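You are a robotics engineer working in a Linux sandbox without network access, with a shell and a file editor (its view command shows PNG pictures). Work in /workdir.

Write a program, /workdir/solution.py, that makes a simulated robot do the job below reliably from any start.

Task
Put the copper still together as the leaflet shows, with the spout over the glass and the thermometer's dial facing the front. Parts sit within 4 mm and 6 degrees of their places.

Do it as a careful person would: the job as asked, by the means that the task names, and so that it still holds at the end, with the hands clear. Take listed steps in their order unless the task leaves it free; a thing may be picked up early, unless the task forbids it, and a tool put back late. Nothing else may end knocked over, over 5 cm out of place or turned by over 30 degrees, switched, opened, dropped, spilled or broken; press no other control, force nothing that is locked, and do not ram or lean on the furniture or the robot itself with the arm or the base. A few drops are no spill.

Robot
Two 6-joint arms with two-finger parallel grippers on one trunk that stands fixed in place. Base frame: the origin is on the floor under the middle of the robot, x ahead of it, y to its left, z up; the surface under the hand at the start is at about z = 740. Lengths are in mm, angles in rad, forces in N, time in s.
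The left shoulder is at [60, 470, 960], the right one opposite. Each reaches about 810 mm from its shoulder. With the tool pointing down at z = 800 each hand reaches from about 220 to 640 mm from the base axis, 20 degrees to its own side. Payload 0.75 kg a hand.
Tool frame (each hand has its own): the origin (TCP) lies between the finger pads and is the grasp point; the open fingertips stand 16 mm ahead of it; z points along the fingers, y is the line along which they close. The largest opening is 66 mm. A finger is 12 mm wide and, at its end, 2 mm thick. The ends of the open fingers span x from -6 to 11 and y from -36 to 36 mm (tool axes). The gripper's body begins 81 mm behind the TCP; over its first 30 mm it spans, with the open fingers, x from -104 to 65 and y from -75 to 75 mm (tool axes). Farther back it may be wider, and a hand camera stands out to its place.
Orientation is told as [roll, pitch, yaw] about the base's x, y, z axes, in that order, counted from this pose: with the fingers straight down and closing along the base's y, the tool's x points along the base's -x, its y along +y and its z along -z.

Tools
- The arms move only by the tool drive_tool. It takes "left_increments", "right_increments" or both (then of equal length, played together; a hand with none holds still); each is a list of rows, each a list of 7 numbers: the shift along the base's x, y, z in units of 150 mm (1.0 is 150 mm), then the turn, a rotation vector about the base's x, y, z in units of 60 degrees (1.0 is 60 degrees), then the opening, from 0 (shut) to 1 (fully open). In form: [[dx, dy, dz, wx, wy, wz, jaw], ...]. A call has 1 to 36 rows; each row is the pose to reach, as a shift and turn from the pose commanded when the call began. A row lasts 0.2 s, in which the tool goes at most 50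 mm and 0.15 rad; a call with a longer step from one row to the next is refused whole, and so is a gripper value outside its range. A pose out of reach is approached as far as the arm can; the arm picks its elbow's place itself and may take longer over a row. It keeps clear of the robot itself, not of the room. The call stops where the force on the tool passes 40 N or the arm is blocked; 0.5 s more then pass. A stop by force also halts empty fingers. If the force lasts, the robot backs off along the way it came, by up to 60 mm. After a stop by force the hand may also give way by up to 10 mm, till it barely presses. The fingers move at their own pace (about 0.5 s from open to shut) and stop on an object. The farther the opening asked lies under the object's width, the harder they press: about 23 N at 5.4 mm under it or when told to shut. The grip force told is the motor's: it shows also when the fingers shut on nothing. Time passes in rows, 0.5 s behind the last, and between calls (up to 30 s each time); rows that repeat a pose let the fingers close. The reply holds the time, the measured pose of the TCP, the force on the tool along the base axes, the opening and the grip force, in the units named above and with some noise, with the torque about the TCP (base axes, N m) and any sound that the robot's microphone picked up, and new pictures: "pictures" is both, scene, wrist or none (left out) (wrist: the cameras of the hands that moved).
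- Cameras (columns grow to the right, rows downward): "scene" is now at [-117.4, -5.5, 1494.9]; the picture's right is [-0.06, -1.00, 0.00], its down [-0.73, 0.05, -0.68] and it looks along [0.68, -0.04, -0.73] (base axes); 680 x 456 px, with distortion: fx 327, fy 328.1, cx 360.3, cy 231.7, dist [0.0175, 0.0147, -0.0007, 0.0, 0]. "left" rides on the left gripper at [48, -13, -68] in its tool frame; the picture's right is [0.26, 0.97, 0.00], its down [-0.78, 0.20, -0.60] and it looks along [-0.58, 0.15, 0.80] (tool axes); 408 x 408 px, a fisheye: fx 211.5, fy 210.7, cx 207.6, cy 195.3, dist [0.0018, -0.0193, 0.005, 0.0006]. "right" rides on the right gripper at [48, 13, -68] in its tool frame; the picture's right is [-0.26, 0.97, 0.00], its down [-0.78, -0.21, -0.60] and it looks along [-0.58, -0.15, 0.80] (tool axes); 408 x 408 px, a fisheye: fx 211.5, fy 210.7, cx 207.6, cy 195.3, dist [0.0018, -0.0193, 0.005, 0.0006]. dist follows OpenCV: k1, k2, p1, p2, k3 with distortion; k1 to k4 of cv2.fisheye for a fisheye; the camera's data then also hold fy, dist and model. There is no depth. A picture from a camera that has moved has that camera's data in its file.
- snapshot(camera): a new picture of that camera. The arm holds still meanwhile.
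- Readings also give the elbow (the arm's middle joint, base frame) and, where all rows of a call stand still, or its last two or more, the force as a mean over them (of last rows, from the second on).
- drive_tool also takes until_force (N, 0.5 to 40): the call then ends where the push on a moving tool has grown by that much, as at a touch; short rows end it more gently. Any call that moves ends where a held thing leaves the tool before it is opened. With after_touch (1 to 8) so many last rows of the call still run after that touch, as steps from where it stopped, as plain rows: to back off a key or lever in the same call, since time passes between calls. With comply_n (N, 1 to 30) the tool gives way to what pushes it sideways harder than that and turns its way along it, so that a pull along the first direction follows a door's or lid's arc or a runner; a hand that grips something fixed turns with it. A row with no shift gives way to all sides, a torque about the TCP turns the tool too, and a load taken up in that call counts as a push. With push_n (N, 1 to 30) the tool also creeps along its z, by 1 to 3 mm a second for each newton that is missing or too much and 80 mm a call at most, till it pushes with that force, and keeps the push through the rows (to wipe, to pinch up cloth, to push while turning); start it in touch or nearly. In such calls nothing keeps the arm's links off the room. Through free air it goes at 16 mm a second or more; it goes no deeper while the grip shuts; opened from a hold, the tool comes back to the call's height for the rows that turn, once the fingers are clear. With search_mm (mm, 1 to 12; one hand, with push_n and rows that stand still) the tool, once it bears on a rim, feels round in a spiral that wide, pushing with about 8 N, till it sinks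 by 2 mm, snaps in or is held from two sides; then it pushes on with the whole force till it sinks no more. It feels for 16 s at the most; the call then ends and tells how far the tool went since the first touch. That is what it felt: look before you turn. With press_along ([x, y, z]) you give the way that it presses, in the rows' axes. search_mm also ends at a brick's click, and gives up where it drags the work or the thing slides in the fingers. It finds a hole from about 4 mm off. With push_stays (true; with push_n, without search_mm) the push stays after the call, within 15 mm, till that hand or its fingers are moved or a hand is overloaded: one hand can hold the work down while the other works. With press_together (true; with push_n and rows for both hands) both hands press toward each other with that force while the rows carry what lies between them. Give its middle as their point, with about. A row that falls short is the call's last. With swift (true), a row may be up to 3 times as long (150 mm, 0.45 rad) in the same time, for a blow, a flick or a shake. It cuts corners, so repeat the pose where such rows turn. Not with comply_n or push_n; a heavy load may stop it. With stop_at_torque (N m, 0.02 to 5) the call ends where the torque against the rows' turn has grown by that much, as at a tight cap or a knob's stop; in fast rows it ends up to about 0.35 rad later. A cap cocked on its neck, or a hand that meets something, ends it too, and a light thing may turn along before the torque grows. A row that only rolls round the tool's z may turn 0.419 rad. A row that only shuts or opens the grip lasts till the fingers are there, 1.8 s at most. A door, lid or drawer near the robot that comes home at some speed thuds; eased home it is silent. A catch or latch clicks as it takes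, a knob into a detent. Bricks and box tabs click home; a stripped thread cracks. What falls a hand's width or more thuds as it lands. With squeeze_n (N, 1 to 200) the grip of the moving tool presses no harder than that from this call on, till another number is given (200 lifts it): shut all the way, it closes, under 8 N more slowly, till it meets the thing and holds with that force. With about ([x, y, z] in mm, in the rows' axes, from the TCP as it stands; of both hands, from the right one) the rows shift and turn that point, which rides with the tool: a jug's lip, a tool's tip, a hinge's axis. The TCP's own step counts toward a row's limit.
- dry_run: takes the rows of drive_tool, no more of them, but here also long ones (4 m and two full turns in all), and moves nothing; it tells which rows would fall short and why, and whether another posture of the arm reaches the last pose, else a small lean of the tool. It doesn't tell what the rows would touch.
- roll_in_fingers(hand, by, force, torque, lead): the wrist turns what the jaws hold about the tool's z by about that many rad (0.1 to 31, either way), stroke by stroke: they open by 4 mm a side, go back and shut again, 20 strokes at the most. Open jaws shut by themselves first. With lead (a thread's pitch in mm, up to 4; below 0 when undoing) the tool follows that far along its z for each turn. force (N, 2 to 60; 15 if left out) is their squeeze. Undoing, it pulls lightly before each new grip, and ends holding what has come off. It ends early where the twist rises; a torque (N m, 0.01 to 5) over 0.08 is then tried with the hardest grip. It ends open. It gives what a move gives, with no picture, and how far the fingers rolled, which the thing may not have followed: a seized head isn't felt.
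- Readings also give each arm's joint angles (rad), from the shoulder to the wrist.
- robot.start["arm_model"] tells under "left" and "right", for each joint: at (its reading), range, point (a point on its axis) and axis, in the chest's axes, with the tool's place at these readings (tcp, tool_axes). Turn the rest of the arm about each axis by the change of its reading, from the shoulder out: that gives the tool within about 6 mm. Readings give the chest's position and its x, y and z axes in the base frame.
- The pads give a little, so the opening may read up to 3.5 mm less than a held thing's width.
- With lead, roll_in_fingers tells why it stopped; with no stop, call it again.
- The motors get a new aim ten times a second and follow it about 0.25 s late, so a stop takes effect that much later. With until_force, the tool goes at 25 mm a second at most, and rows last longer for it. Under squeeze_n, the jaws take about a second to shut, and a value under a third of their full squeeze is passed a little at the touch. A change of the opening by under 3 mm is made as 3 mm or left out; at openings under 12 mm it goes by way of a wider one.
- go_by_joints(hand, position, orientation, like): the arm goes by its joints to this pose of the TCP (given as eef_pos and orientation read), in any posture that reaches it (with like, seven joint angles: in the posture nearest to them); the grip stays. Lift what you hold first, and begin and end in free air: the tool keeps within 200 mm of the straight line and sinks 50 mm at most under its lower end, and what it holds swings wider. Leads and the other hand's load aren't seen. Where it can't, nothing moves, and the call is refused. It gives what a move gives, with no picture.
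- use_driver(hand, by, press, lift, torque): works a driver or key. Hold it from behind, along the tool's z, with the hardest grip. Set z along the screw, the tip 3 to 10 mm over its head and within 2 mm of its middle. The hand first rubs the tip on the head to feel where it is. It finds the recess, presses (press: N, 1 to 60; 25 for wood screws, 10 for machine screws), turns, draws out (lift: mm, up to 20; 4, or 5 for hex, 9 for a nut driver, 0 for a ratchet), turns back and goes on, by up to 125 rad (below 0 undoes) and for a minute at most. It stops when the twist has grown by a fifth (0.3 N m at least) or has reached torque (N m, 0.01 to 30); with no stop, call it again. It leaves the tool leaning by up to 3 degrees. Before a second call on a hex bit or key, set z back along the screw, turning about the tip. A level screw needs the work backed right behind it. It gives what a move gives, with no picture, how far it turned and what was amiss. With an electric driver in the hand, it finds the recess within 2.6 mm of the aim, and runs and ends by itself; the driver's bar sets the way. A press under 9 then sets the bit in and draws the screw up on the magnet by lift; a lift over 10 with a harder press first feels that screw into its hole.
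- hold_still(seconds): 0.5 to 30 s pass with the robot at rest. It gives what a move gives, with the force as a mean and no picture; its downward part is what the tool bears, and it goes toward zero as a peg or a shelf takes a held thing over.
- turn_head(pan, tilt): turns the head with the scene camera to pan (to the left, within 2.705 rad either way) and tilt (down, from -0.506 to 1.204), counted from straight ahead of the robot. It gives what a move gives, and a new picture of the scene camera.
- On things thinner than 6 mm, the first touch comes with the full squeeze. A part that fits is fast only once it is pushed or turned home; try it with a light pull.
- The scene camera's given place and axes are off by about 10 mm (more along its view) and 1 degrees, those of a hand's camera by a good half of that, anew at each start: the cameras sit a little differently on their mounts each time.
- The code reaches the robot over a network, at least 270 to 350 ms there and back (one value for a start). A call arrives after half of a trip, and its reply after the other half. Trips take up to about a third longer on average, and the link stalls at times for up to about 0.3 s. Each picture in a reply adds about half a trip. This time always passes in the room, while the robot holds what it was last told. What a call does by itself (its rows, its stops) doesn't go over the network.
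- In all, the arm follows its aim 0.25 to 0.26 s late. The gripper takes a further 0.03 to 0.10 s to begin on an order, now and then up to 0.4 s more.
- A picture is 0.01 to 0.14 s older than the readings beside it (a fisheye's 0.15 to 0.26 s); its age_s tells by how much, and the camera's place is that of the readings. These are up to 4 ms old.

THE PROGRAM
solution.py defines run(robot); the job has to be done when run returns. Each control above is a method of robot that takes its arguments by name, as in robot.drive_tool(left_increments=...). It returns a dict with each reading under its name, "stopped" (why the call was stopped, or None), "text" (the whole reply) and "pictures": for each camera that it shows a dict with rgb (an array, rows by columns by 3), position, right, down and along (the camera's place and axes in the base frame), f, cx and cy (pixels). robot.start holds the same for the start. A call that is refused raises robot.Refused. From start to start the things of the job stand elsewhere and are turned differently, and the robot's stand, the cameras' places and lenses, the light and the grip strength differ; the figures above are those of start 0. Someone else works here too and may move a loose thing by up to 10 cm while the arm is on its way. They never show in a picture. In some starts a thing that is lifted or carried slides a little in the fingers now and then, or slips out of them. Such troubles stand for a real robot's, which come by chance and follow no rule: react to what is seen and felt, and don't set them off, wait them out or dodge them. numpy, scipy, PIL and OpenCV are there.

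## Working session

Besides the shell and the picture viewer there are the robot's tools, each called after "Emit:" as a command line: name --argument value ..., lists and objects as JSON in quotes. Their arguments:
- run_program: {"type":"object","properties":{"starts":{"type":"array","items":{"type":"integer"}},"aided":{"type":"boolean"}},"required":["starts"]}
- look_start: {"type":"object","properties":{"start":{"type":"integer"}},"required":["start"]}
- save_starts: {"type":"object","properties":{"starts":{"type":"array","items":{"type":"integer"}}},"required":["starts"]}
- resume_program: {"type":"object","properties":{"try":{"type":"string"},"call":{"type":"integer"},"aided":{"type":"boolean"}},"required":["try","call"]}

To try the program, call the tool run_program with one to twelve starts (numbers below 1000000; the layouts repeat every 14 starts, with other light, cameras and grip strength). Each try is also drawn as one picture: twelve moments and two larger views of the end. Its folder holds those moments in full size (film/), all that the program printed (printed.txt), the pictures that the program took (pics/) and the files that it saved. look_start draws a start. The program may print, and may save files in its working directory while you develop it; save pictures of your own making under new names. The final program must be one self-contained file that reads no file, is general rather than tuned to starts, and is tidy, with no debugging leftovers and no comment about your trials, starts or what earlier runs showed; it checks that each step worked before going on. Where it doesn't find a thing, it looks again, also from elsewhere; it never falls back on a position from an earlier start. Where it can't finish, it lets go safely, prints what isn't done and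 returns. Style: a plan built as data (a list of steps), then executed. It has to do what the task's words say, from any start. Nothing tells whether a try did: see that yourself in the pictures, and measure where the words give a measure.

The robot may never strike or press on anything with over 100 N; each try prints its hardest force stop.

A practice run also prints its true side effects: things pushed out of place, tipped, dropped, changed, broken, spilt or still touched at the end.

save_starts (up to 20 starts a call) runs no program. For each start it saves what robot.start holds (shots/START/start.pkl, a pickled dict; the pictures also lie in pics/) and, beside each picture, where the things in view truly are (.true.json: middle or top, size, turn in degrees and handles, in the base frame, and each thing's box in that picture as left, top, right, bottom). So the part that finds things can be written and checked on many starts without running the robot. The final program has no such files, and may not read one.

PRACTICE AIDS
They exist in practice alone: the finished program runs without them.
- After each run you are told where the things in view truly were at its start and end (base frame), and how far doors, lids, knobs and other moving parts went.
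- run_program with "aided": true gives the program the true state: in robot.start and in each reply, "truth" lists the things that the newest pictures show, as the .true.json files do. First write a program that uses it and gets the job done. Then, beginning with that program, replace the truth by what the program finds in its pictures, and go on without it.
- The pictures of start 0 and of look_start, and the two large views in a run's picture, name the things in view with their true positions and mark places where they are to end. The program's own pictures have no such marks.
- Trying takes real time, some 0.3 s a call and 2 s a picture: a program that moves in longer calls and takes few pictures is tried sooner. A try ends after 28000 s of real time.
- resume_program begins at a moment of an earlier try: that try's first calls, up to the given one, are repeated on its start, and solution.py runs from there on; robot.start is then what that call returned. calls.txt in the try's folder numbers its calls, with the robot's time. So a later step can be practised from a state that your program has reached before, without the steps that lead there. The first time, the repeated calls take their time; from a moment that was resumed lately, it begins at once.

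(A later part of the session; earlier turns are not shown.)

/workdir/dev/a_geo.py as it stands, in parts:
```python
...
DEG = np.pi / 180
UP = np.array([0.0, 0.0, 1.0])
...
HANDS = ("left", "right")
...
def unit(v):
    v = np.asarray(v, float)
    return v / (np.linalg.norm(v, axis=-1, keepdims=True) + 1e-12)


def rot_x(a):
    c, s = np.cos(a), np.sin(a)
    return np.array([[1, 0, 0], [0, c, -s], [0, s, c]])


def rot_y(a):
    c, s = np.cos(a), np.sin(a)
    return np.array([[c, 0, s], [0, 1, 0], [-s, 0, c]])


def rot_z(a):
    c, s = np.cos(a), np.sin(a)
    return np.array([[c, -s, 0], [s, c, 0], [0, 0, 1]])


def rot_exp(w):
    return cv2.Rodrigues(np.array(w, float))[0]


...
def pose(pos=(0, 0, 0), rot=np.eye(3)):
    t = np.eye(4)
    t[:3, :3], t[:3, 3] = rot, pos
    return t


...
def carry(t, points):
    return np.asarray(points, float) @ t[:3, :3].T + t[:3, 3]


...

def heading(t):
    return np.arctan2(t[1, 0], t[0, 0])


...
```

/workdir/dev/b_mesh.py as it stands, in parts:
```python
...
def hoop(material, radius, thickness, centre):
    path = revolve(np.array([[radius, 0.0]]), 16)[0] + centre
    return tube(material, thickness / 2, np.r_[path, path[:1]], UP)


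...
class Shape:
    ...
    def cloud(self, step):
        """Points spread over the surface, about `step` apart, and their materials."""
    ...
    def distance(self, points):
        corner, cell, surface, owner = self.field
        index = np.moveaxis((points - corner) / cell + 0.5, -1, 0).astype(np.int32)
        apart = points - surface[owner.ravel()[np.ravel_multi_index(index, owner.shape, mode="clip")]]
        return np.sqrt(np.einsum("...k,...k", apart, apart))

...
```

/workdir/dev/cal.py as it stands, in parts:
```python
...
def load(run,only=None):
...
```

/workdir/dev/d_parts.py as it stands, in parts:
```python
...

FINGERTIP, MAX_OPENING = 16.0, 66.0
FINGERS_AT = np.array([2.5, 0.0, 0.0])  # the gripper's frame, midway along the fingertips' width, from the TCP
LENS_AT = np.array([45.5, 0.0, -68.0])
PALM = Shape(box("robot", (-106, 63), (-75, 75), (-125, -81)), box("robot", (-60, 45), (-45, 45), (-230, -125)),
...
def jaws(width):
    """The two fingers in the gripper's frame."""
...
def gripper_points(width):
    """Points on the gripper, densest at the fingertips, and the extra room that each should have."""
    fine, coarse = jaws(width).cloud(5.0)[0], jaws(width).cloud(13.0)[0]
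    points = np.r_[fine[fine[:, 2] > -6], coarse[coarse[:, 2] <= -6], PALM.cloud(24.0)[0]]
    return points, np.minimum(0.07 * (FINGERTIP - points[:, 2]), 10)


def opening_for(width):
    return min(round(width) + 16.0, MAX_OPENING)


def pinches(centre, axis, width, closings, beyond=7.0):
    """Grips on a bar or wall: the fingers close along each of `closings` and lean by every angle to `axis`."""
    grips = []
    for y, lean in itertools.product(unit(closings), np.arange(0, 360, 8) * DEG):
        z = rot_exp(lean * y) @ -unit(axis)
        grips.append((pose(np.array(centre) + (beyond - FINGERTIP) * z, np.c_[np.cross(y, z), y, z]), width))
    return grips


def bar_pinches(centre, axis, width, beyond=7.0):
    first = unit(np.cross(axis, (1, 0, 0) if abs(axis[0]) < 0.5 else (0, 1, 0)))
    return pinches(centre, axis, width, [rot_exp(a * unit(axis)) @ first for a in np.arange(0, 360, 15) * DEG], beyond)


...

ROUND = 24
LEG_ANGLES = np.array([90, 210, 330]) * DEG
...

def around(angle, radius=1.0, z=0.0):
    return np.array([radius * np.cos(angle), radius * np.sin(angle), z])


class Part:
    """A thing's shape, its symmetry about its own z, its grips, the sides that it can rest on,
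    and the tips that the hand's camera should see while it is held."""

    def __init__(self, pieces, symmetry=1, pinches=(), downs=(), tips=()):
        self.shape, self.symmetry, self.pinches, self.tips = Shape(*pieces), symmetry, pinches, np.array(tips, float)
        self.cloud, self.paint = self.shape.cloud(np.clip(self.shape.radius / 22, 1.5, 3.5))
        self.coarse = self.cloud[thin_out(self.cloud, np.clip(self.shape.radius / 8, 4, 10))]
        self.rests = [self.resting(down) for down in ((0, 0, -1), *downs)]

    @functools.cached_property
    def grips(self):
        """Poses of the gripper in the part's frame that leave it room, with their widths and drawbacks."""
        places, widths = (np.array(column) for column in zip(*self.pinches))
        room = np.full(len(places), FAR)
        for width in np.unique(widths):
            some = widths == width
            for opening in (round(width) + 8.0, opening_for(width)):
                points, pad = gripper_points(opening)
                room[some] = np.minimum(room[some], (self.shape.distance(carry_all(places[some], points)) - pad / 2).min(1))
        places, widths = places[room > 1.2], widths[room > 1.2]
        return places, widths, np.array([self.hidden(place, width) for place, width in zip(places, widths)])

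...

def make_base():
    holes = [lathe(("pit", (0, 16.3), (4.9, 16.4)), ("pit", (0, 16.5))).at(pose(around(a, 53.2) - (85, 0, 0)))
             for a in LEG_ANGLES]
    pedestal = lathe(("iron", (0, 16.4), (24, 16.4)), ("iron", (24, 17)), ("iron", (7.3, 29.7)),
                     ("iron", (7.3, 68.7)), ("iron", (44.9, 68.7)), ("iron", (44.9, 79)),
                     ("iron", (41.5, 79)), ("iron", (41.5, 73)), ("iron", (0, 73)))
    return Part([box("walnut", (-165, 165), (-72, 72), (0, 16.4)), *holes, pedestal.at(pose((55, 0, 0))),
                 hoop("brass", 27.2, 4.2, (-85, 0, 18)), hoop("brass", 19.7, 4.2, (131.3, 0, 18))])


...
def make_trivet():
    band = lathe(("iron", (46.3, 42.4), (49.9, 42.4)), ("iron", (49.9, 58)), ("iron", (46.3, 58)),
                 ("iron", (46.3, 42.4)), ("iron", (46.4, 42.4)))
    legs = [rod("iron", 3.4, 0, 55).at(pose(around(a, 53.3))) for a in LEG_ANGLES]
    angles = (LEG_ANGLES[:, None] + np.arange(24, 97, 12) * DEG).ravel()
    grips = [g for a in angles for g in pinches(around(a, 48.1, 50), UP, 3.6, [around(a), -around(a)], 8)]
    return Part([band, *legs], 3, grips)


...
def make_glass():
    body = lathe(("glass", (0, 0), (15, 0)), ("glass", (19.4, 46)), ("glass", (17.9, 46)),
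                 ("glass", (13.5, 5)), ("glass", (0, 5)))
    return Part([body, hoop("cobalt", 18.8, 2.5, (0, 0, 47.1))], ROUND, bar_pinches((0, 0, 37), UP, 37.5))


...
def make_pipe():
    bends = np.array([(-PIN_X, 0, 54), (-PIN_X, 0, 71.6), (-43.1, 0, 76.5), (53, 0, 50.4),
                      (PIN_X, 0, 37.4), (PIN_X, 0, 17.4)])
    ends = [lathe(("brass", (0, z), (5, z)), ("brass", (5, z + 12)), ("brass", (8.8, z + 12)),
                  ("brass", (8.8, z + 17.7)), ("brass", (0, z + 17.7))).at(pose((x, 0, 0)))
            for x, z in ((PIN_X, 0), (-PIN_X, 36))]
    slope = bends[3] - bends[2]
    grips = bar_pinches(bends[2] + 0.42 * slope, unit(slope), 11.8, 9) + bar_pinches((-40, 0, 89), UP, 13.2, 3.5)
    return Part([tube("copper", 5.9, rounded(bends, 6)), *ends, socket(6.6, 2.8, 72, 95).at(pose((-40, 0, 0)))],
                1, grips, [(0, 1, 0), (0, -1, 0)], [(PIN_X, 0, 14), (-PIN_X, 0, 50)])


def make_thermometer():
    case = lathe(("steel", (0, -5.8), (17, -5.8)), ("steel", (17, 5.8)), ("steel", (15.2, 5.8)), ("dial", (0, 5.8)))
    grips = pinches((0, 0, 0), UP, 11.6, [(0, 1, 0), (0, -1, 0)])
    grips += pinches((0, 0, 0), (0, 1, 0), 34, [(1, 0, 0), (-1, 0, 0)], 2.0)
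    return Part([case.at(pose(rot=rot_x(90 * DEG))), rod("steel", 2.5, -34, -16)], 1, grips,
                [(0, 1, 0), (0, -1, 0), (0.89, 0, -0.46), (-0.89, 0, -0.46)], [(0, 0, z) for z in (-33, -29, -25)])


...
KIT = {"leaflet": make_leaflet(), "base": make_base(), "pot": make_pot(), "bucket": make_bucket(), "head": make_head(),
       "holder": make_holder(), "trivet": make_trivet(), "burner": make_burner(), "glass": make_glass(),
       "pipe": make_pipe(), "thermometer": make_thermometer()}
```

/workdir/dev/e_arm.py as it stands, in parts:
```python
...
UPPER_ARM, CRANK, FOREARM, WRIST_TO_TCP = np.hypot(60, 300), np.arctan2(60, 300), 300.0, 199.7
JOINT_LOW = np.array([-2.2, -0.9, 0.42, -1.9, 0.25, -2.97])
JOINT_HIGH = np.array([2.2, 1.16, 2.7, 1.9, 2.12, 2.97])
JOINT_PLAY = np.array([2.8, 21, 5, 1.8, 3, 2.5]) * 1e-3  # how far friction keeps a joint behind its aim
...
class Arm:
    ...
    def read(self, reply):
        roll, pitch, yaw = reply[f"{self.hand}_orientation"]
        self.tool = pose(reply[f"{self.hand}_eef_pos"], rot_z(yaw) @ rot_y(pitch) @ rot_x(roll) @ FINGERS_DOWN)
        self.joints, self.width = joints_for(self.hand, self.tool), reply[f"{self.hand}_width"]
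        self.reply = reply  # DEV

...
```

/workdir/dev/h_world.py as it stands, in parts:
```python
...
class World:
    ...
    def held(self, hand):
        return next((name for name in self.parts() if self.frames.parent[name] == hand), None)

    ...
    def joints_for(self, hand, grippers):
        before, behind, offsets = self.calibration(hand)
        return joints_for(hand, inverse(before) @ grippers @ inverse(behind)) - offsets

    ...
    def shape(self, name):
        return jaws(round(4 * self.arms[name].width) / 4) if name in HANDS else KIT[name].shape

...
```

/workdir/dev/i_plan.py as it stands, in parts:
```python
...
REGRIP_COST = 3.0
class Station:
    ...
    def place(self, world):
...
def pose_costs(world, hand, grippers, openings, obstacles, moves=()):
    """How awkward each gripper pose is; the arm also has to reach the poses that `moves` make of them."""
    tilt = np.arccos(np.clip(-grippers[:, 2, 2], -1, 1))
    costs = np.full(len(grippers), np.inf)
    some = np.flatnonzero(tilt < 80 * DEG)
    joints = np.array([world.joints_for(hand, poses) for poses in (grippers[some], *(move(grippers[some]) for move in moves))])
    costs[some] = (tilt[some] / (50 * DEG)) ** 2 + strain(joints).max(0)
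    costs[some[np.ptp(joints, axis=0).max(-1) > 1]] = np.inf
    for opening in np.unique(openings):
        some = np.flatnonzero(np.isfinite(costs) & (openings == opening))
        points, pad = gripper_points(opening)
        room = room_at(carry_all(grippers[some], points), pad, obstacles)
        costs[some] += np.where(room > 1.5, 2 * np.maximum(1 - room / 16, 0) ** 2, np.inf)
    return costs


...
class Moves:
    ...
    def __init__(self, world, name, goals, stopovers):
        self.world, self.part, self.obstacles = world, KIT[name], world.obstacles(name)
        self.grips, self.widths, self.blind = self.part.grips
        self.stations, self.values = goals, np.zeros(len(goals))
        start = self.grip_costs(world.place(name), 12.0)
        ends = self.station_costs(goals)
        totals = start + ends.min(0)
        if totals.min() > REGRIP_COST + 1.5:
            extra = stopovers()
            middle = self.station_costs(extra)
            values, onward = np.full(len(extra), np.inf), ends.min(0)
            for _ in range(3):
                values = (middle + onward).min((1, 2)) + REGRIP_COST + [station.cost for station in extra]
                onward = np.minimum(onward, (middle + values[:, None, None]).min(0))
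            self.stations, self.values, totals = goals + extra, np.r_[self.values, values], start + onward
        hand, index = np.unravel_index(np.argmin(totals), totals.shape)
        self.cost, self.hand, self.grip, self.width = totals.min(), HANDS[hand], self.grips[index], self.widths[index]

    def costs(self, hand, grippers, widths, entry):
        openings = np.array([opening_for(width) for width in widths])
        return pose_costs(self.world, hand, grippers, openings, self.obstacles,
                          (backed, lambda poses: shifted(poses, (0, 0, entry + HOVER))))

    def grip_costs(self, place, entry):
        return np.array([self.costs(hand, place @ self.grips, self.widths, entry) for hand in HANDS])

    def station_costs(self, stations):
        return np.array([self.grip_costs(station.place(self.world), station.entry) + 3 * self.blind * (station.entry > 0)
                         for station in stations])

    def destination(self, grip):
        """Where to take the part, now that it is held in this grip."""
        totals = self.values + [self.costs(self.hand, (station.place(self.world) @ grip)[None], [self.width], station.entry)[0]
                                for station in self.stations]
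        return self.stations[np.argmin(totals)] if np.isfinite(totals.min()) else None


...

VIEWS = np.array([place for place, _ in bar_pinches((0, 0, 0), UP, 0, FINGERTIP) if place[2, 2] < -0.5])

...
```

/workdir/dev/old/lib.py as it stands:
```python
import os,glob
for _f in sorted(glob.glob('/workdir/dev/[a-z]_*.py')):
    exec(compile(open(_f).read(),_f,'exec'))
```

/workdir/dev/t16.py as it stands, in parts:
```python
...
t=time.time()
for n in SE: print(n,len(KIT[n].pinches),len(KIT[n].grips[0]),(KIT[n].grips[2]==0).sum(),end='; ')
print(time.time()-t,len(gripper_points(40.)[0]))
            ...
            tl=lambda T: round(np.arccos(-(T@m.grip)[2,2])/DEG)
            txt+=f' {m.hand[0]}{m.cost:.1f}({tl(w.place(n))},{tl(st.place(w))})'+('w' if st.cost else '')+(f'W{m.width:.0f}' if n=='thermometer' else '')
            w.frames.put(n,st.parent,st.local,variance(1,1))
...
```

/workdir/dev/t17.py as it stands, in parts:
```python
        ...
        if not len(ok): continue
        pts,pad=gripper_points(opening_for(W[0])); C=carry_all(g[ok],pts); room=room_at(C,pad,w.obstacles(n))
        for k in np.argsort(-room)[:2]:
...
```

```bash
cd /workdir/dev; python - <<'E'
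from lib import *
np.set_printoptions(precision=2)
for c,azs in (((791.9,-391.4,757),(-20,-8,6)),((784.5,-388.7,757),(-2,))):
  for az in azs:
    for beyond in (7,0):
      out=[]
      for t in (44,48,52,56,60,64,70):
        R=rot_z(az*DEG)@rot_y(-t*DEG)@FINGERS_DOWN; T=pose(np.array(c)+(beyond-16)*R[:,2],R)@pose(-FINGERS_AT); q=joints_for('right',T)
        out.append(f'{t}: {q[1]:.2f},{q[2]:.2f},{q[3]:.1f},{q[4]:.2f}')
      print(az,beyond,' | '.join(out))
E
python - <<'E'
import json,glob
for s in range(14):
    for f in glob.glob(f'/workdir/shots/{s}/pics/*.true.json'):
        t=[t for t in json.load(open(f))['things'] if 'therm' in t['name']]
        if t: print(s,t[0]['centre'],t[0]['yaw'],t[0]['tilt']); break
E
```

```text
-20 7 44: 1.46,0.20,-0.5,0.87 | 48: 1.43,0.29,-0.6,0.77 | 52: 1.34,0.51,-0.8,0.64 | 56: 1.31,0.61,-1.0,0.57 | 60: 1.30,0.68,-1.2,0.54 | 64: 1.30,0.73,-1.4,0.54 | 70: 1.32,0.76,-1.7,0.57
-20 0 44: 1.45,0.20,-0.5,0.88 | 48: 1.34,0.47,-0.7,0.71 | 52: 1.29,0.60,-0.9,0.61 | 56: 1.27,0.69,-1.1,0.56 | 60: 1.26,0.75,-1.3,0.53 | 64: 1.26,0.79,-1.5,0.54 | 70: 1.28,0.83,-1.8,0.58
-8 7 44: 1.33,0.47,-0.4,0.64 | 48: 1.26,0.63,-0.5,0.49 | 52: 1.23,0.74,-0.7,0.38 | 56: 1.21,0.81,-1.0,0.31 | 60: 1.21,0.87,-1.4,0.28 | 64: 1.21,0.91,-1.8,0.30 | 70: 1.23,0.95,-2.2,0.39
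-8 0 44: 1.27,0.57,-0.4,0.60 | 48: 1.22,0.71,-0.5,0.46 | 52: 1.19,0.80,-0.8,0.36 | 56: 1.18,0.88,-1.1,0.30 | 60: 1.18,0.93,-1.5,0.28 | 64: 1.18,0.97,-1.9,0.31 | 70: 1.20,1.00,-2.3,0.41
6 7 44: 1.27,0.58,-0.0,0.53 | 48: 1.22,0.71,-0.0,0.37 | 52: 1.20,0.81,-0.0,0.23 | 56: 1.18,0.88,-0.0,0.10 | 60: 1.18,0.94,-3.0,0.02 | 64: 1.18,0.98,-3.1,0.14 | 70: 1.20,1.01,-3.1,0.30
6 0 44: 1.22,0.66,-0.0,0.49 | 48: 1.18,0.78,-0.0,0.34 | 52: 1.16,0.87,-0.0,0.20 | 56: 1.15,0.94,-0.0,0.07 | 60: 1.15,1.00,-3.1,0.05 | 64: 1.15,1.03,-3.1,0.16 | 70: 1.17,1.07,-3.1,0.33
-2 7 44: 1.23,0.66,-0.3,0.51 | 48: 1.19,0.77,-0.4,0.37 | 52: 1.17,0.86,-0.6,0.26 | 56: 1.16,0.93,-1.1,0.18 | 60: 1.16,0.98,-1.8,0.17 | 64: 1.17,1.01,-2.3,0.23 | 70: 1.19,1.05,-2.6,0.36
-2 0 44: 1.19,0.73,-0.3,0.48 | 48: 1.16,0.84,-0.4,0.35 | 52: 1.14,0.92,-0.7,0.24 | 56: 1.13,0.98,-1.2,0.17 | 60: 1.13,1.03,-1.9,0.18 | 64: 1.14,1.07,-2.3,0.25 | 70: 1.16,1.10,-2.6,0.38
0 [799.0, -394.0, 753.0] 160.0 62
1 [609.0, -367.0, 778.0] -92.0 0
2 [706.0, -367.0, 766.0] -138.0 0
3 [597.0, -479.0, 753.0] 87.0 62
4 [610.0, -480.0, 746.0] -95.0 90
5 [667.0, -335.0, 778.0] -72.0 0
6 [792.0, -389.0, 753.0] 178.0 62
7 [633.0, -477.0, 746.0] -32.0 90
8 [642.0, -344.0, 766.0] -40.0 0
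9 [642.0, -468.0, 746.0] -52.0 90
10 [650.0, -432.0, 746.0] -5.0 90
11 [524.0, -476.0, 753.0] -107.0 62
12 [660.0, -305.0, 746.0] -45.0 90
13 [626.0, -415.0, 766.0] -131.0 0
```

```bash
cd /workdir/dev; python - <<'E'
s=open('d_parts.py').read()
s=s.replace('''def pinches(centre, axis, width, closings, beyond=7.0):
    """Grips on a bar or wall: the fingers close along each of `closings` and lean by every angle to `axis`."""
    grips = []
    for y, lean in itertools.product(unit(closings), np.arange(0, 360, 8) * DEG):
        z = rot_exp(lean * y) @ -unit(axis)
        grips.append((pose(np.array(centre) + (beyond - FINGERTIP) * z, np.c_[np.cross(y, z), y, z]), width))
    return grips


def bar_pinches(centre, axis, width, beyond=7.0):
    first = unit(np.cross(axis, (1, 0, 0) if abs(axis[0]) < 0.5 else (0, 1, 0)))
    return pinches(centre, axis, width, [rot_exp(a * unit(axis)) @ first for a in np.arange(0, 360, 15) * DEG], beyond)
''','''def pinches(centre, axis, width, closing, beyond=7.0, drawback=0.0, step=8):
    """Grips that close along `closing`, lean by every angle to `axis` and reach that far beyond `centre`."""
    grips = []
    for side, lean in itertools.product((1, -1), np.arange(0, 360, step) * DEG):
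        y = side * unit(closing)
        z = rot_exp(lean * y) @ -unit(axis)
        grips.append((pose(np.array(centre) + (beyond - FINGERTIP) * z, np.c_[np.cross(y, z), y, z]), width, drawback))
    return grips


def bar_pinches(centre, axis, width, beyond=7.0, drawback=0.0):
    closings = [rot_exp(a * unit(axis)) @ (0, 1, 0) for a in np.arange(0, 180, 15) * DEG]
    return [grip for closing in closings for grip in pinches(centre, axis, width, closing, beyond, drawback)]


def wall_pinches(radius, z, width, angles, drawback=0.0):
    return [grip for a in angles for grip in pinches(around(a, radius, z), UP, width, around(a), 8.0, drawback)]
''')
s=s.replace('''def around(angle, radius=1.0, z=0.0):
    return np.array([radius * np.cos(angle), radius * np.sin(angle), z])


''','')
s=s.replace("places, widths = (np.array(column)","places, widths, drawbacks = (np.array(column)")
s=s.replace('''        places, widths = places[room > 1.2], widths[room > 1.2]
        return places, widths, np.array(''','''        places, widths, drawbacks = places[room > 1.2], widths[room > 1.2], drawbacks[room > 1.2]
        return places, widths, drawbacks, np.array(''')
s=s.replace('''    angles = (LEG_ANGLES[:, None] + np.arange(24, 97, 12) * DEG).ravel()
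    grips = [g for a in angles for g in pinches(around(a, 48.1, 50), UP, 3.6, [around(a), -around(a)], 8)]
    return Part([band, *legs], 3, grips)''','''    angles = (LEG_ANGLES[:, None] + np.arange(24, 97, 12) * DEG).ravel()
    return Part([band, *legs], 3, wall_pinches(48.1, 50, 3.6, angles))''')
s=s.replace('''    return Part([body, hoop("cobalt", 18.8, 2.5, (0, 0, 47.1))], ROUND, bar_pinches((0, 0, 37), UP, 37.5))''',
'''    grips = bar_pinches((0, 0, 38), UP, 37.5) + wall_pinches(17.5, 43, 5.0, np.arange(0, 360, 15) * DEG, 1.5)
    return Part([body, hoop("cobalt", 18.8, 2.5, (0, 0, 47.1))], ROUND, grips)''')
s=s.replace("bar_pinches((-40, 0, 89), UP, 13.2, 3.5)","bar_pinches((-40, 0, 89), UP, 13.2, 3.5, 1.0)")
s=s.replace('''    grips = pinches((0, 0, 0), UP, 11.6, [(0, 1, 0), (0, -1, 0)])
    grips += pinches((0, 0, 0), (0, 1, 0), 34, [(1, 0, 0), (-1, 0, 0)], 2.0)
''','''    grips = pinches((0, 0, 0), UP, 11.6, (0, 1, 0), 5) + pinches((0, 0, 0), UP, 11.6, (0, 1, 0), -5, 1.0, 4)
    for a in np.arange(-45, 46, 15) * DEG:
        grips += pinches((0, 0, 0), (0, 1, 0), 34, (np.cos(a), 0, np.sin(a)), 2.0, 0.3 + a * a)
''')
s=s.replace("tips=()):","tips=(), swivel=0):").replace("        self.cloud, self.paint = self","        self.swivels = np.unique([-swivel, 0, swivel]) * DEG\n        self.cloud, self.paint = self")
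s=s.replace("[(0, 0, z) for z in (-33, -29, -25)])","[(0, 0, z) for z in (-33, -29, -25)], 14)")
s=s.replace('''    and the tips that the hand's camera should see while it is held."""''','''    the tips that the hand's camera should see while it is held, and how far closing fingers may turn it."""''')
open('d_parts.py','w').write(s)
s=open('a_geo.py').read()
s=s.replace('''def rot_x(a):''','''def around(angle, radius=1.0, z=0.0):
    return np.array([radius * np.cos(angle), radius * np.sin(angle), z])


def rot_x(a):''')
s=s.replace('''def heading(t):''','''def swivelled(t, angle):
    return pose(t[:3, 3], rot_z(angle) @ t[:3, :3])


def heading(t):''')
open('a_geo.py','w').write(s)
s=open('e_arm.py').read()
s=s.replace("0.42, -1.9, 0.25, -2.97","0.42, -1.9, 0.22, -2.97").replace("2.2, 1.16, 2.7","2.2, 1.19, 2.7")
open('e_arm.py','w').write(s)
s=open('i_plan.py').read()
s=s.replace('''        self.grips, self.widths, self.blind = self.part.grips''','''        self.grips, self.widths, self.drawbacks, self.blind = self.part.grips''')
s=s.replace('''        start = self.grip_costs(world.place(name), 12.0)
''','''        swivels = self.part.swivels if world.frames.parent[name] is None else [0.0]
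        start = np.array([self.grip_costs(swivelled(world.place(name), a), 12.0) + 25 * a * a + self.drawbacks
                          for a in swivels])
''')
s=s.replace('''            extra = stopovers()
            middle = self.station_costs(extra)
            values, onward = np.full(len(extra), np.inf), ends.min(0)
            for _ in range(3):
                values = (middle + onward).min((1, 2)) + REGRIP_COST + [station.cost for station in extra]
''','''            extra, onward = stopovers(), ends.min(0)
            middle = self.station_costs(extra)
            for _ in range(3):
                values = (middle + onward + self.drawbacks).min((1, 2)) + REGRIP_COST + [station.cost for station in extra]
''')
s=s.replace('''        hand, index = np.unravel_index(np.argmin(totals), totals.shape)
        self.cost, self.hand, self.grip, self.width = totals.min(), HANDS[hand], self.grips[index], self.widths[index]''','''        swivel, hand, index = np.unravel_index(np.argmin(totals), totals.shape)
        self.cost, self.hand, self.swivel = totals.min(), HANDS[hand], swivels[swivel]
        self.grip, self.width = self.grips[index], self.widths[index]''')
s=s.replace("for place, _ in bar_pinches","for place, *_ in bar_pinches")
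open('i_plan.py','w').write(s)
s=open('t16.py').read()
s=s.replace("grips[2]==0","grips[3]==0").replace("(f'W{m.width:.0f}' if n=='thermometer' else '')","(f'W{m.width:.0f}' if n in('thermometer','glass','pipe') else '')+('s' if m.swivel else '')")
open('t16.py','w').write(s)
E
sed -i 's/G,W,_=/G,W,_,_=/; s/^for s,n,at in .*/for s,n,at in ((4,"burner",0),):/' t17.py; python t17.py; time python t16.py 0 1 2 3 4 5 6 7 8 9 10 11 12 13
```

```text
4 burner [780. 299. 740.] 174 -91
burner 1080 1080 1080; trivet 1890 677 677; pot 1080 512 512; head 1080 606 606; glass 3240 1345 1345; bucket 1080 432 432; pipe 2160 1193 97; thermometer 900 864 604; 1.8249177932739258 466
0 burn l3.9(48,48) | triv l2.5(40,40) | pot l1.3(40,40) | head l1.8(48,48) | glas r0.1(8,8)W38 | buck r0.0(0,0) | pipe r1.3(16,16)W13 | ther r6.8(46,16)W12s
1 burn l0.6(0,0) | triv l0.8(32,32) | pot l0.0(0,0) | head l0.0(0,0) | glas FAIL | buck r1.1(32,32) | pipe r1.9(32,32)W13 | ther r1.7(40,40)W34
2 burn l1.2(24,24) | triv l0.0(0,0) | pot l0.2(16,16) | head l0.8(32,32) | glas r2.3(24,24)W38 | buck r0.2(16,16) | pipe r1.2(16,16)W13 | ther r3.2(30,30)W34s
3 burn l1.3(24,24) | triv l0.2(16,16) | pot l0.5(24,24) | head l1.1(32,32) | glas r1.6(40,40)W38 | buck r1.3(40,40) | pipe r12.3(56,34)W13 l5.6(18,72)W13 14s | ther r9.0(2,64)wW12 l3.3(48,48)W34 4s
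4 burn FAIL | triv l0.8(32,32) | pot l1.3(32,32) | head l1.4(40,40) | glas r0.0(0,0)W38 | buck r0.1(8,8) | pipe r3.8(51,51)W12 | ther r9.3(20,20)W34 l3.5(20,70)W34 4s
5 burn l0.7(8,8) | triv l0.1(8,8) | pot l0.2(16,16) | head l0.5(24,24) | glas r2.4(32,32)W38 | buck r0.3(16,16) | pipe r1.8(32,32)W13 | ther r1.8(20,20)W34
6 burn l0.6(0,0) | triv l0.2(16,16) | pot l0.0(0,0) | head l0.1(8,8) | glas FAIL | buck r0.8(32,32) | pipe r1.5(24,24)W13 | ther r11.1(42,20)wW12 r0.8(24,24)W12 5s
7 burn l1.5(24,24) | triv l0.5(24,24) | pot l0.8(32,32) | head l1.3(40,40) | glas r0.0(0,0)W38 | buck r0.0(0,0) | pipe r1.8(39,39)W12 | ther r8.1(4,4)W34 l3.5(28,62)W34 5s
8 burn l0.6(0,0) | triv l0.2(16,16) | pot l0.0(0,0) | head l0.1(8,8) | glas r2.4(24,24)W5 | buck r0.5(24,24) | pipe r1.4(39,39)W12 | ther r1.3(33,33)W34
9 burn l1.7(24,24) | triv l0.1(8,8) | pot l0.5(24,24) | head l0.8(24,24) | glas r0.0(0,0)W38 | buck r0.1(8,8) | pipe r3.6(51,51)W12 | ther r8.1(4,4)W34 l3.6(28,63)W34 4s
10 burn l0.6(0,0) | triv l0.0(0,0) | pot l0.1(8,8) | head l0.2(16,16) | glas FAIL | buck r1.0(32,32) | pipe r1.5(24,24)W13 | ther r4.0(28,66)W34
11 burn l0.6(0,0) | triv l0.5(24,24) | pot l0.1(8,8) | head l0.2(16,16) | glas r0.0(0,0)W38 | buck r1.1(32,32) | pipe r1.4(16,16)W13 | ther r5.3(34,52)W34s 4s
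12 burn l0.7(8,8) | triv l0.0(0,0) | pot l0.1(8,8) | head l0.2(16,16) | glas r0.0(0,0)W38 | buck r0.8(32,32) | pipe r1.2(16,16)W13 | ther r16.7(36,36)W34 l7.1(36,65)W34s 9s
13 burn r2.7(40,40) | triv l0.1(8,8) | pot l0.0(0,0) | head l0.1(8,8) | glas r0.0(0,0)W38 | buck r0.1(8,8) | pipe r1.6(24,24)W13 | ther r0.7(24,24)W12
real	1m49.225s
user	1m48.705s
sys	0m0.152s
```

```bash
cd /workdir/dev; sed -i 's/^for s,n,at in .*/for s,n,at in ((1,"glass",1),(6,"glass",1),(10,"glass",1),(1,"glass",0)):/; s/g=P@G; /G=G[W==5]; W=W[W==5]; g=P@G; /' t17.py; python t17.py; python - <<'E'
from lib import *
G,W,_,_=KIT['glass'].grips; t=np.arccos(-G[W==5][:,2,2])/DEG; print(np.unique(t.round(),return_counts=True))
E
```

```text
1 glass [575.  -20.6 755.9] -27 -27
6 glass [565.3  35.8 755.9] 10 10
   left 9 tilt 24 az -50 strain 0.2 room 12.6 base [ 12.8 -26.1 -21. ]
   left 9 tilt 24 az -35 strain 0.0 room 8.0 base [ 12.8 -26.1 -21. ]
10 glass [601.3  -5.  755.9] 0 0
1 glass [ 419. -256.  740.] -27 -95
   right 244 tilt 0 az 0 strain 0.0 room 45.0 table [ 4.4 12.5 16. ]
   right 244 tilt 8 az -5 strain 0.0 room 45.0 table [-5.3 10.5 16. ]
(array([ 0.,  8., 16., 24., 96.]), array([48, 96, 72, 48,  1]))
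```

```bash
cd /workdir/dev; python - <<'E'
s=open('d_parts.py').read()
s=s.replace('''def opening_for(width):
    return min(round(width) + 16.0, MAX_OPENING)
''','''def opening_for(width, slack):
    return np.minimum(np.round(width) + slack, MAX_OPENING)
''')
s=s.replace("FINGERTIP, MAX_OPENING = 16.0, 66.0\n","FINGERTIP, MAX_OPENING = 16.0, 66.0\nTAKING, LEAVING = 16.0, 8.0  # how much wider than a part the jaws are opened\n")
s=s.replace("for opening in (round(width) + 8.0, opening_for(width)):","for opening in (opening_for(width, LEAVING), opening_for(width, TAKING)):")
s=s.replace("bar_pinches((0, 0, 38), UP, 37.5) + wall_pinches(17.5, 43, 5.0, np.arange(0, 360, 15) * DEG, 1.5)","bar_pinches((0, 0, 39), UP, 39) + bar_pinches((0, 0, 45), UP, 39, 4.5, 0.6)")
s=s.replace("np.arange(0, 180, 15) * DEG]\n    return [grip","np.arange(0, 180, 10) * DEG]\n    return [grip")
s=s.replace('''def wall_pinches(radius, z, width, angles, drawback=0.0):
    return [grip for a in angles for grip in pinches(around(a, radius, z), UP, width, around(a), 8.0, drawback)]


''','')
s=s.replace("wall_pinches(48.1, 50, 3.6, angles))","[grip for a in angles for grip in pinches(around(a, 48.1, 50), UP, 3.6, around(a), 8)])")
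s=s.replace("ROUND = 24","ROUND = 36")
open('d_parts.py','w').write(s)
s=open('i_plan.py').read()
s=s.replace("a), 12.0) + 25","a), TAKING, 12.0) + 25")
s=s.replace('''widths, entry):
        openings = np.array([opening_for(width) for width in widths])
        return pose_costs(self.world, hand, grippers, openings,''','''openings, entry):
        return pose_costs(self.world, hand, grippers, openings,''')
s=s.replace('''place, entry):
        return np.array([self.costs(hand, place @ self.grips, self.widths, entry)''','''place, slack, entry):
        return np.array([self.costs(hand, place @ self.grips, opening_for(self.widths, slack), entry)''')
s=s.replace("self.grip_costs(station.place(self.world), station.entry)","self.grip_costs(station.place(self.world), LEAVING, station.entry)")
s=s.replace("[None], [self.width], station.entry)","[None], opening_for([self.width], LEAVING), station.entry)")
open('i_plan.py','w').write(s)
E
sed -i 's/G=G\[W==5\]; W=W\[W==5\]; //; s/opening_for(W\[0\])/opening_for(W[0],8)/' t17.py; python t17.py
```

```text
1 glass [575.  -20.6 755.9] -27 -27
   left 96 tilt 48 az -77 strain 0.7 room -1.3 base [ 12.5 -31.1 -13.6]
   left 96 tilt 48 az -77 strain 0.5 room -1.5 base [-24.2  28.9 -35.8]
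   right 161 tilt 48 az 83 strain 0.0 room 3.2 base [-11.1  30.4   1.2]
   right 161 tilt 40 az 83 strain 0.6 room 2.5 base [-11.1  30.4   1.2]
6 glass [565.3  35.8 755.9] 10 10
   left 211 tilt 24 az -10 strain 0.8 room 4.1 base [ 12.5 -31.1 -13.6]
   left 211 tilt 56 az -90 strain 0.1 room 2.5 base [ 8.9 31.  -1.8]
   right 81 tilt 40 az 60 strain 0.2 room 0.1 base [10.2 29.3 -4.7]
   right 81 tilt 40 az 60 strain 0.1 room 0.1 base [-13.9 -34.8 -13.6]
10 glass [601.3  -5.  755.9] 0 0
   left 78 tilt 40 az -50 strain 0.6 room -0.2 base [ 12.8 -39.1 -21. ]
   left 78 tilt 40 az -60 strain 0.7 room -0.8 base [-2.2 33.7 -4.7]
   right 84 tilt 40 az 50 strain 0.0 room 0.1 base [10.2 29.3 -4.7]
   right 84 tilt 40 az 50 strain 0.2 room 0.1 base [-13.9 -34.8 -13.6]
1 glass [ 419. -256.  740.] -27 -95
   right 1083 tilt 8 az -115 strain 0.0 room 45.0 table [-7.7 25.  16. ]
   right 1083 tilt 16 az -115 strain 0.0 room 45.0 table [  5.3 -23.5  16. ]
```

```bash
cd /workdir/dev; python - <<'E'
s=open('d_parts.py').read()
s=s.replace('''def make_base():''','''def wall_pinches(radius, z, width, angles, drawback=0.0):
    return [grip for a in angles for grip in pinches(around(a, radius, z), UP, width, around(a), 8.0, drawback)]


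def make_base():''')
s=s.replace("[grip for a in angles for grip in pinches(around(a, 48.1, 50), UP, 3.6, around(a), 8)])","wall_pinches(48.1, 50, 3.6, angles))")
s=s.replace("bar_pinches((0, 0, 45), UP, 39, 4.5, 0.6)","wall_pinches(17.2, 47, 6.0, np.arange(0, 360, 10) * DEG, 2.0)")
s=s.replace("jaws(width).cloud(13.0)[0]","jaws(width).cloud(10.0)[0]").replace("fine[:, 2] > -6], coarse[coarse[:, 2] <= -6]","fine[:, 2] > -15], coarse[coarse[:, 2] <= -15]")
open('d_parts.py','w').write(s)
s=open('i_plan.py').read()
s=s.replace("np.where(room > 1.5, 2 *","np.where(room > 2.5, 2 *")
open('i_plan.py','w').write(s)
E
python t17.py;  python - <<'E'
from lib import *
G,W,_,_=KIT['glass'].grips; t=np.arccos(-G[W==6][:,2,2])/DEG; print(np.unique(t.round(),return_counts=True),len(gripper_points(40.)[0]))
E
```

```text
1 glass [575.  -20.6 755.9] -27 -27
   left 49 tilt 40 az -77 strain 1.2 room -1.0 base [ 15.  -26.7 -18.2]
   left 49 tilt 48 az -77 strain 1.1 room -2.7 base [ 28.  -23.5 -60.2]
   right 98 tilt 32 az 63 strain 0.5 room 11.4 base [  1.3  37.2 -13.6]
   right 98 tilt 40 az 63 strain 0.0 room 10.7 pipe [ 63. -75. -81.]
6 glass [565.3  35.8 755.9] 10 10
   left 145 tilt 32 az -70 strain 0.1 room 8.4 base [  9.9 -41.3 -23.8]
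   left 145 tilt 24 az -60 strain 0.9 room 7.5 base [ 11.5 -35.  -13.6]
   right 40 tilt 40 az 50 strain 0.2 room -0.5 base [ 13.8  38.5 -23.8]
   right 40 tilt 40 az 60 strain 0.2 room -1.5 base [-20.5 -32.3 -29.5]
10 glass [601.3  -5.  755.9] 0 0
   left 38 tilt 40 az -50 strain 0.3 room -1.0 base [ 15.  -26.7 -18.2]
   left 38 tilt 40 az -60 strain 0.6 room -1.0 base [ 10.8 -30.6  -7.7]
   right 44 tilt 40 az 40 strain 0.0 room -0.5 base [ 13.8  38.5 -23.8]
   right 44 tilt 40 az 50 strain 0.2 room -1.5 base [-20.5 -32.3 -29.5]
1 glass [ 419. -256.  740.] -27 -95
   right 1041 tilt 24 az -75 strain 0.0 room 45.0 table [  5.3 -23.5  16. ]
   right 1041 tilt 16 az -85 strain 0.0 room 45.0 table [  5.3 -23.5  16. ]
(array([ 0.,  8., 16., 24., 32., 40.]), array([ 72, 144, 144,  93,  72,  20])) 604
```

```bash
cd /workdir/dev; sed -i 's/around(a), 8.0, drawback)/around(a), 7.5, drawback)/; s/wall_pinches(17.2, 47, 6.0/wall_pinches(17.2, 47.5, 7.0/' d_parts.py; python t17.py;  python - <<'E'
from lib import *
G,W,_,_=KIT['glass'].grips; t=np.arccos(-G[W==7][:,2,2])/DEG; print(np.unique(t.round(),return_counts=True),len(gripper_points(40.)[0]))
E
```

```text
1 glass [575.  -20.6 755.9] -27 -27
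   left 53 tilt 40 az -77 strain 1.1 room -1.4 base [  0.6 -25.7  -7.7]
   left 53 tilt 48 az -77 strain 1.1 room -2.7 base [ 28.  -23.5 -60.2]
   right 108 tilt 32 az 63 strain 0.5 room 11.8 base [  1.3  37.2 -13.6]
   right 108 tilt 32 az 53 strain 0.0 room 8.7 base [  6.   37.2 -13.6]
6 glass [565.3  35.8 755.9] 10 10
   left 165 tilt 40 az -80 strain 0.1 room 12.1 base [ -0.9 -36.  -10.6]
   left 165 tilt 32 az -70 strain 0.1 room 9.2 base [  9.9 -41.3 -23.8]
   right 45 tilt 40 az 50 strain 0.2 room -1.0 base [ 16.2  29.1 -23.8]
   right 45 tilt 40 az 70 strain 0.4 room -1.4 base [  8.3  26.  -10.6]
10 glass [601.3  -5.  755.9] 0 0
   left 41 tilt 40 az -50 strain 0.9 room 1.2 base [  9.9 -41.3 -23.8]
   left 41 tilt 40 az -40 strain 0.3 room 0.8 base [ 14.1 -30.4 -18.2]
   right 49 tilt 40 az 70 strain 0.7 room -0.7 base [ 11.3  36.  -13.6]
   right 49 tilt 40 az 40 strain 0.0 room -1.0 base [ 16.2  29.1 -23.8]
1 glass [ 419. -256.  740.] -27 -95
   right 1112 tilt 24 az 55 strain 0.3 room 45.0 table [  5.3 -23.5  16. ]
   right 1112 tilt 16 az -165 strain 0.0 room 45.0 pipe [-106.  -75.  -81.]
(array([ 0.,  8., 16., 24., 32., 40.]), array([ 72, 144, 144, 144,  77,  43])) 604
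```

```bash
cd /workdir/dev; python - <<'E'
from lib import *
P=KIT['glass']
for z,b in ((47.5,7.5),(48,6),(49,6)):
  for g,w,_ in pinches(around(0,17.2,z),UP,7,around(0),b):
    t=np.arccos(-g[2,2])/DEG
    if 39<t<41 and g[2,0]<0:
        out=[]
        for o in (15.,23.):
            pts,pad=gripper_points(o); d=P.shape.distance(carry(g,pts))-pad/2; out.append((round(float(d.min()),1),pts[d.argmin()].round().tolist()))
        print(z,b,round(t),'cam down' if g[2,0]<0 else 'up',g[:3,2].round(1),out)
E
```

```text
47.5 7.5 40 cam down [ 0.  -0.6 -0.8] [(1.7, [11.0, -10.0, -5.0]), (2.2, [11.0, -15.0, -5.0])]
47.5 7.5 40 cam down [ 0.   0.6 -0.8] [(0.9, [10.0, 9.0, -2.0]), (2.9, [10.0, 14.0, -2.0])]
48 6 40 cam down [ 0.  -0.6 -0.8] [(2.1, [10.0, -9.0, 1.0]), (3.5, [10.0, -13.0, 1.0])]
48 6 40 cam down [ 0.   0.6 -0.8] [(1.7, [10.0, 9.0, -2.0]), (3.2, [10.0, 14.0, -2.0])]
49 6 40 cam down [ 0.  -0.6 -0.8] [(2.7, [10.0, -9.0, 1.0]), (3.9, [10.0, -13.0, 1.0])]
49 6 40 cam down [ 0.   0.6 -0.8] [(2.7, [10.0, 9.0, -2.0]), (4.0, [10.0, 14.0, -2.0])]
```

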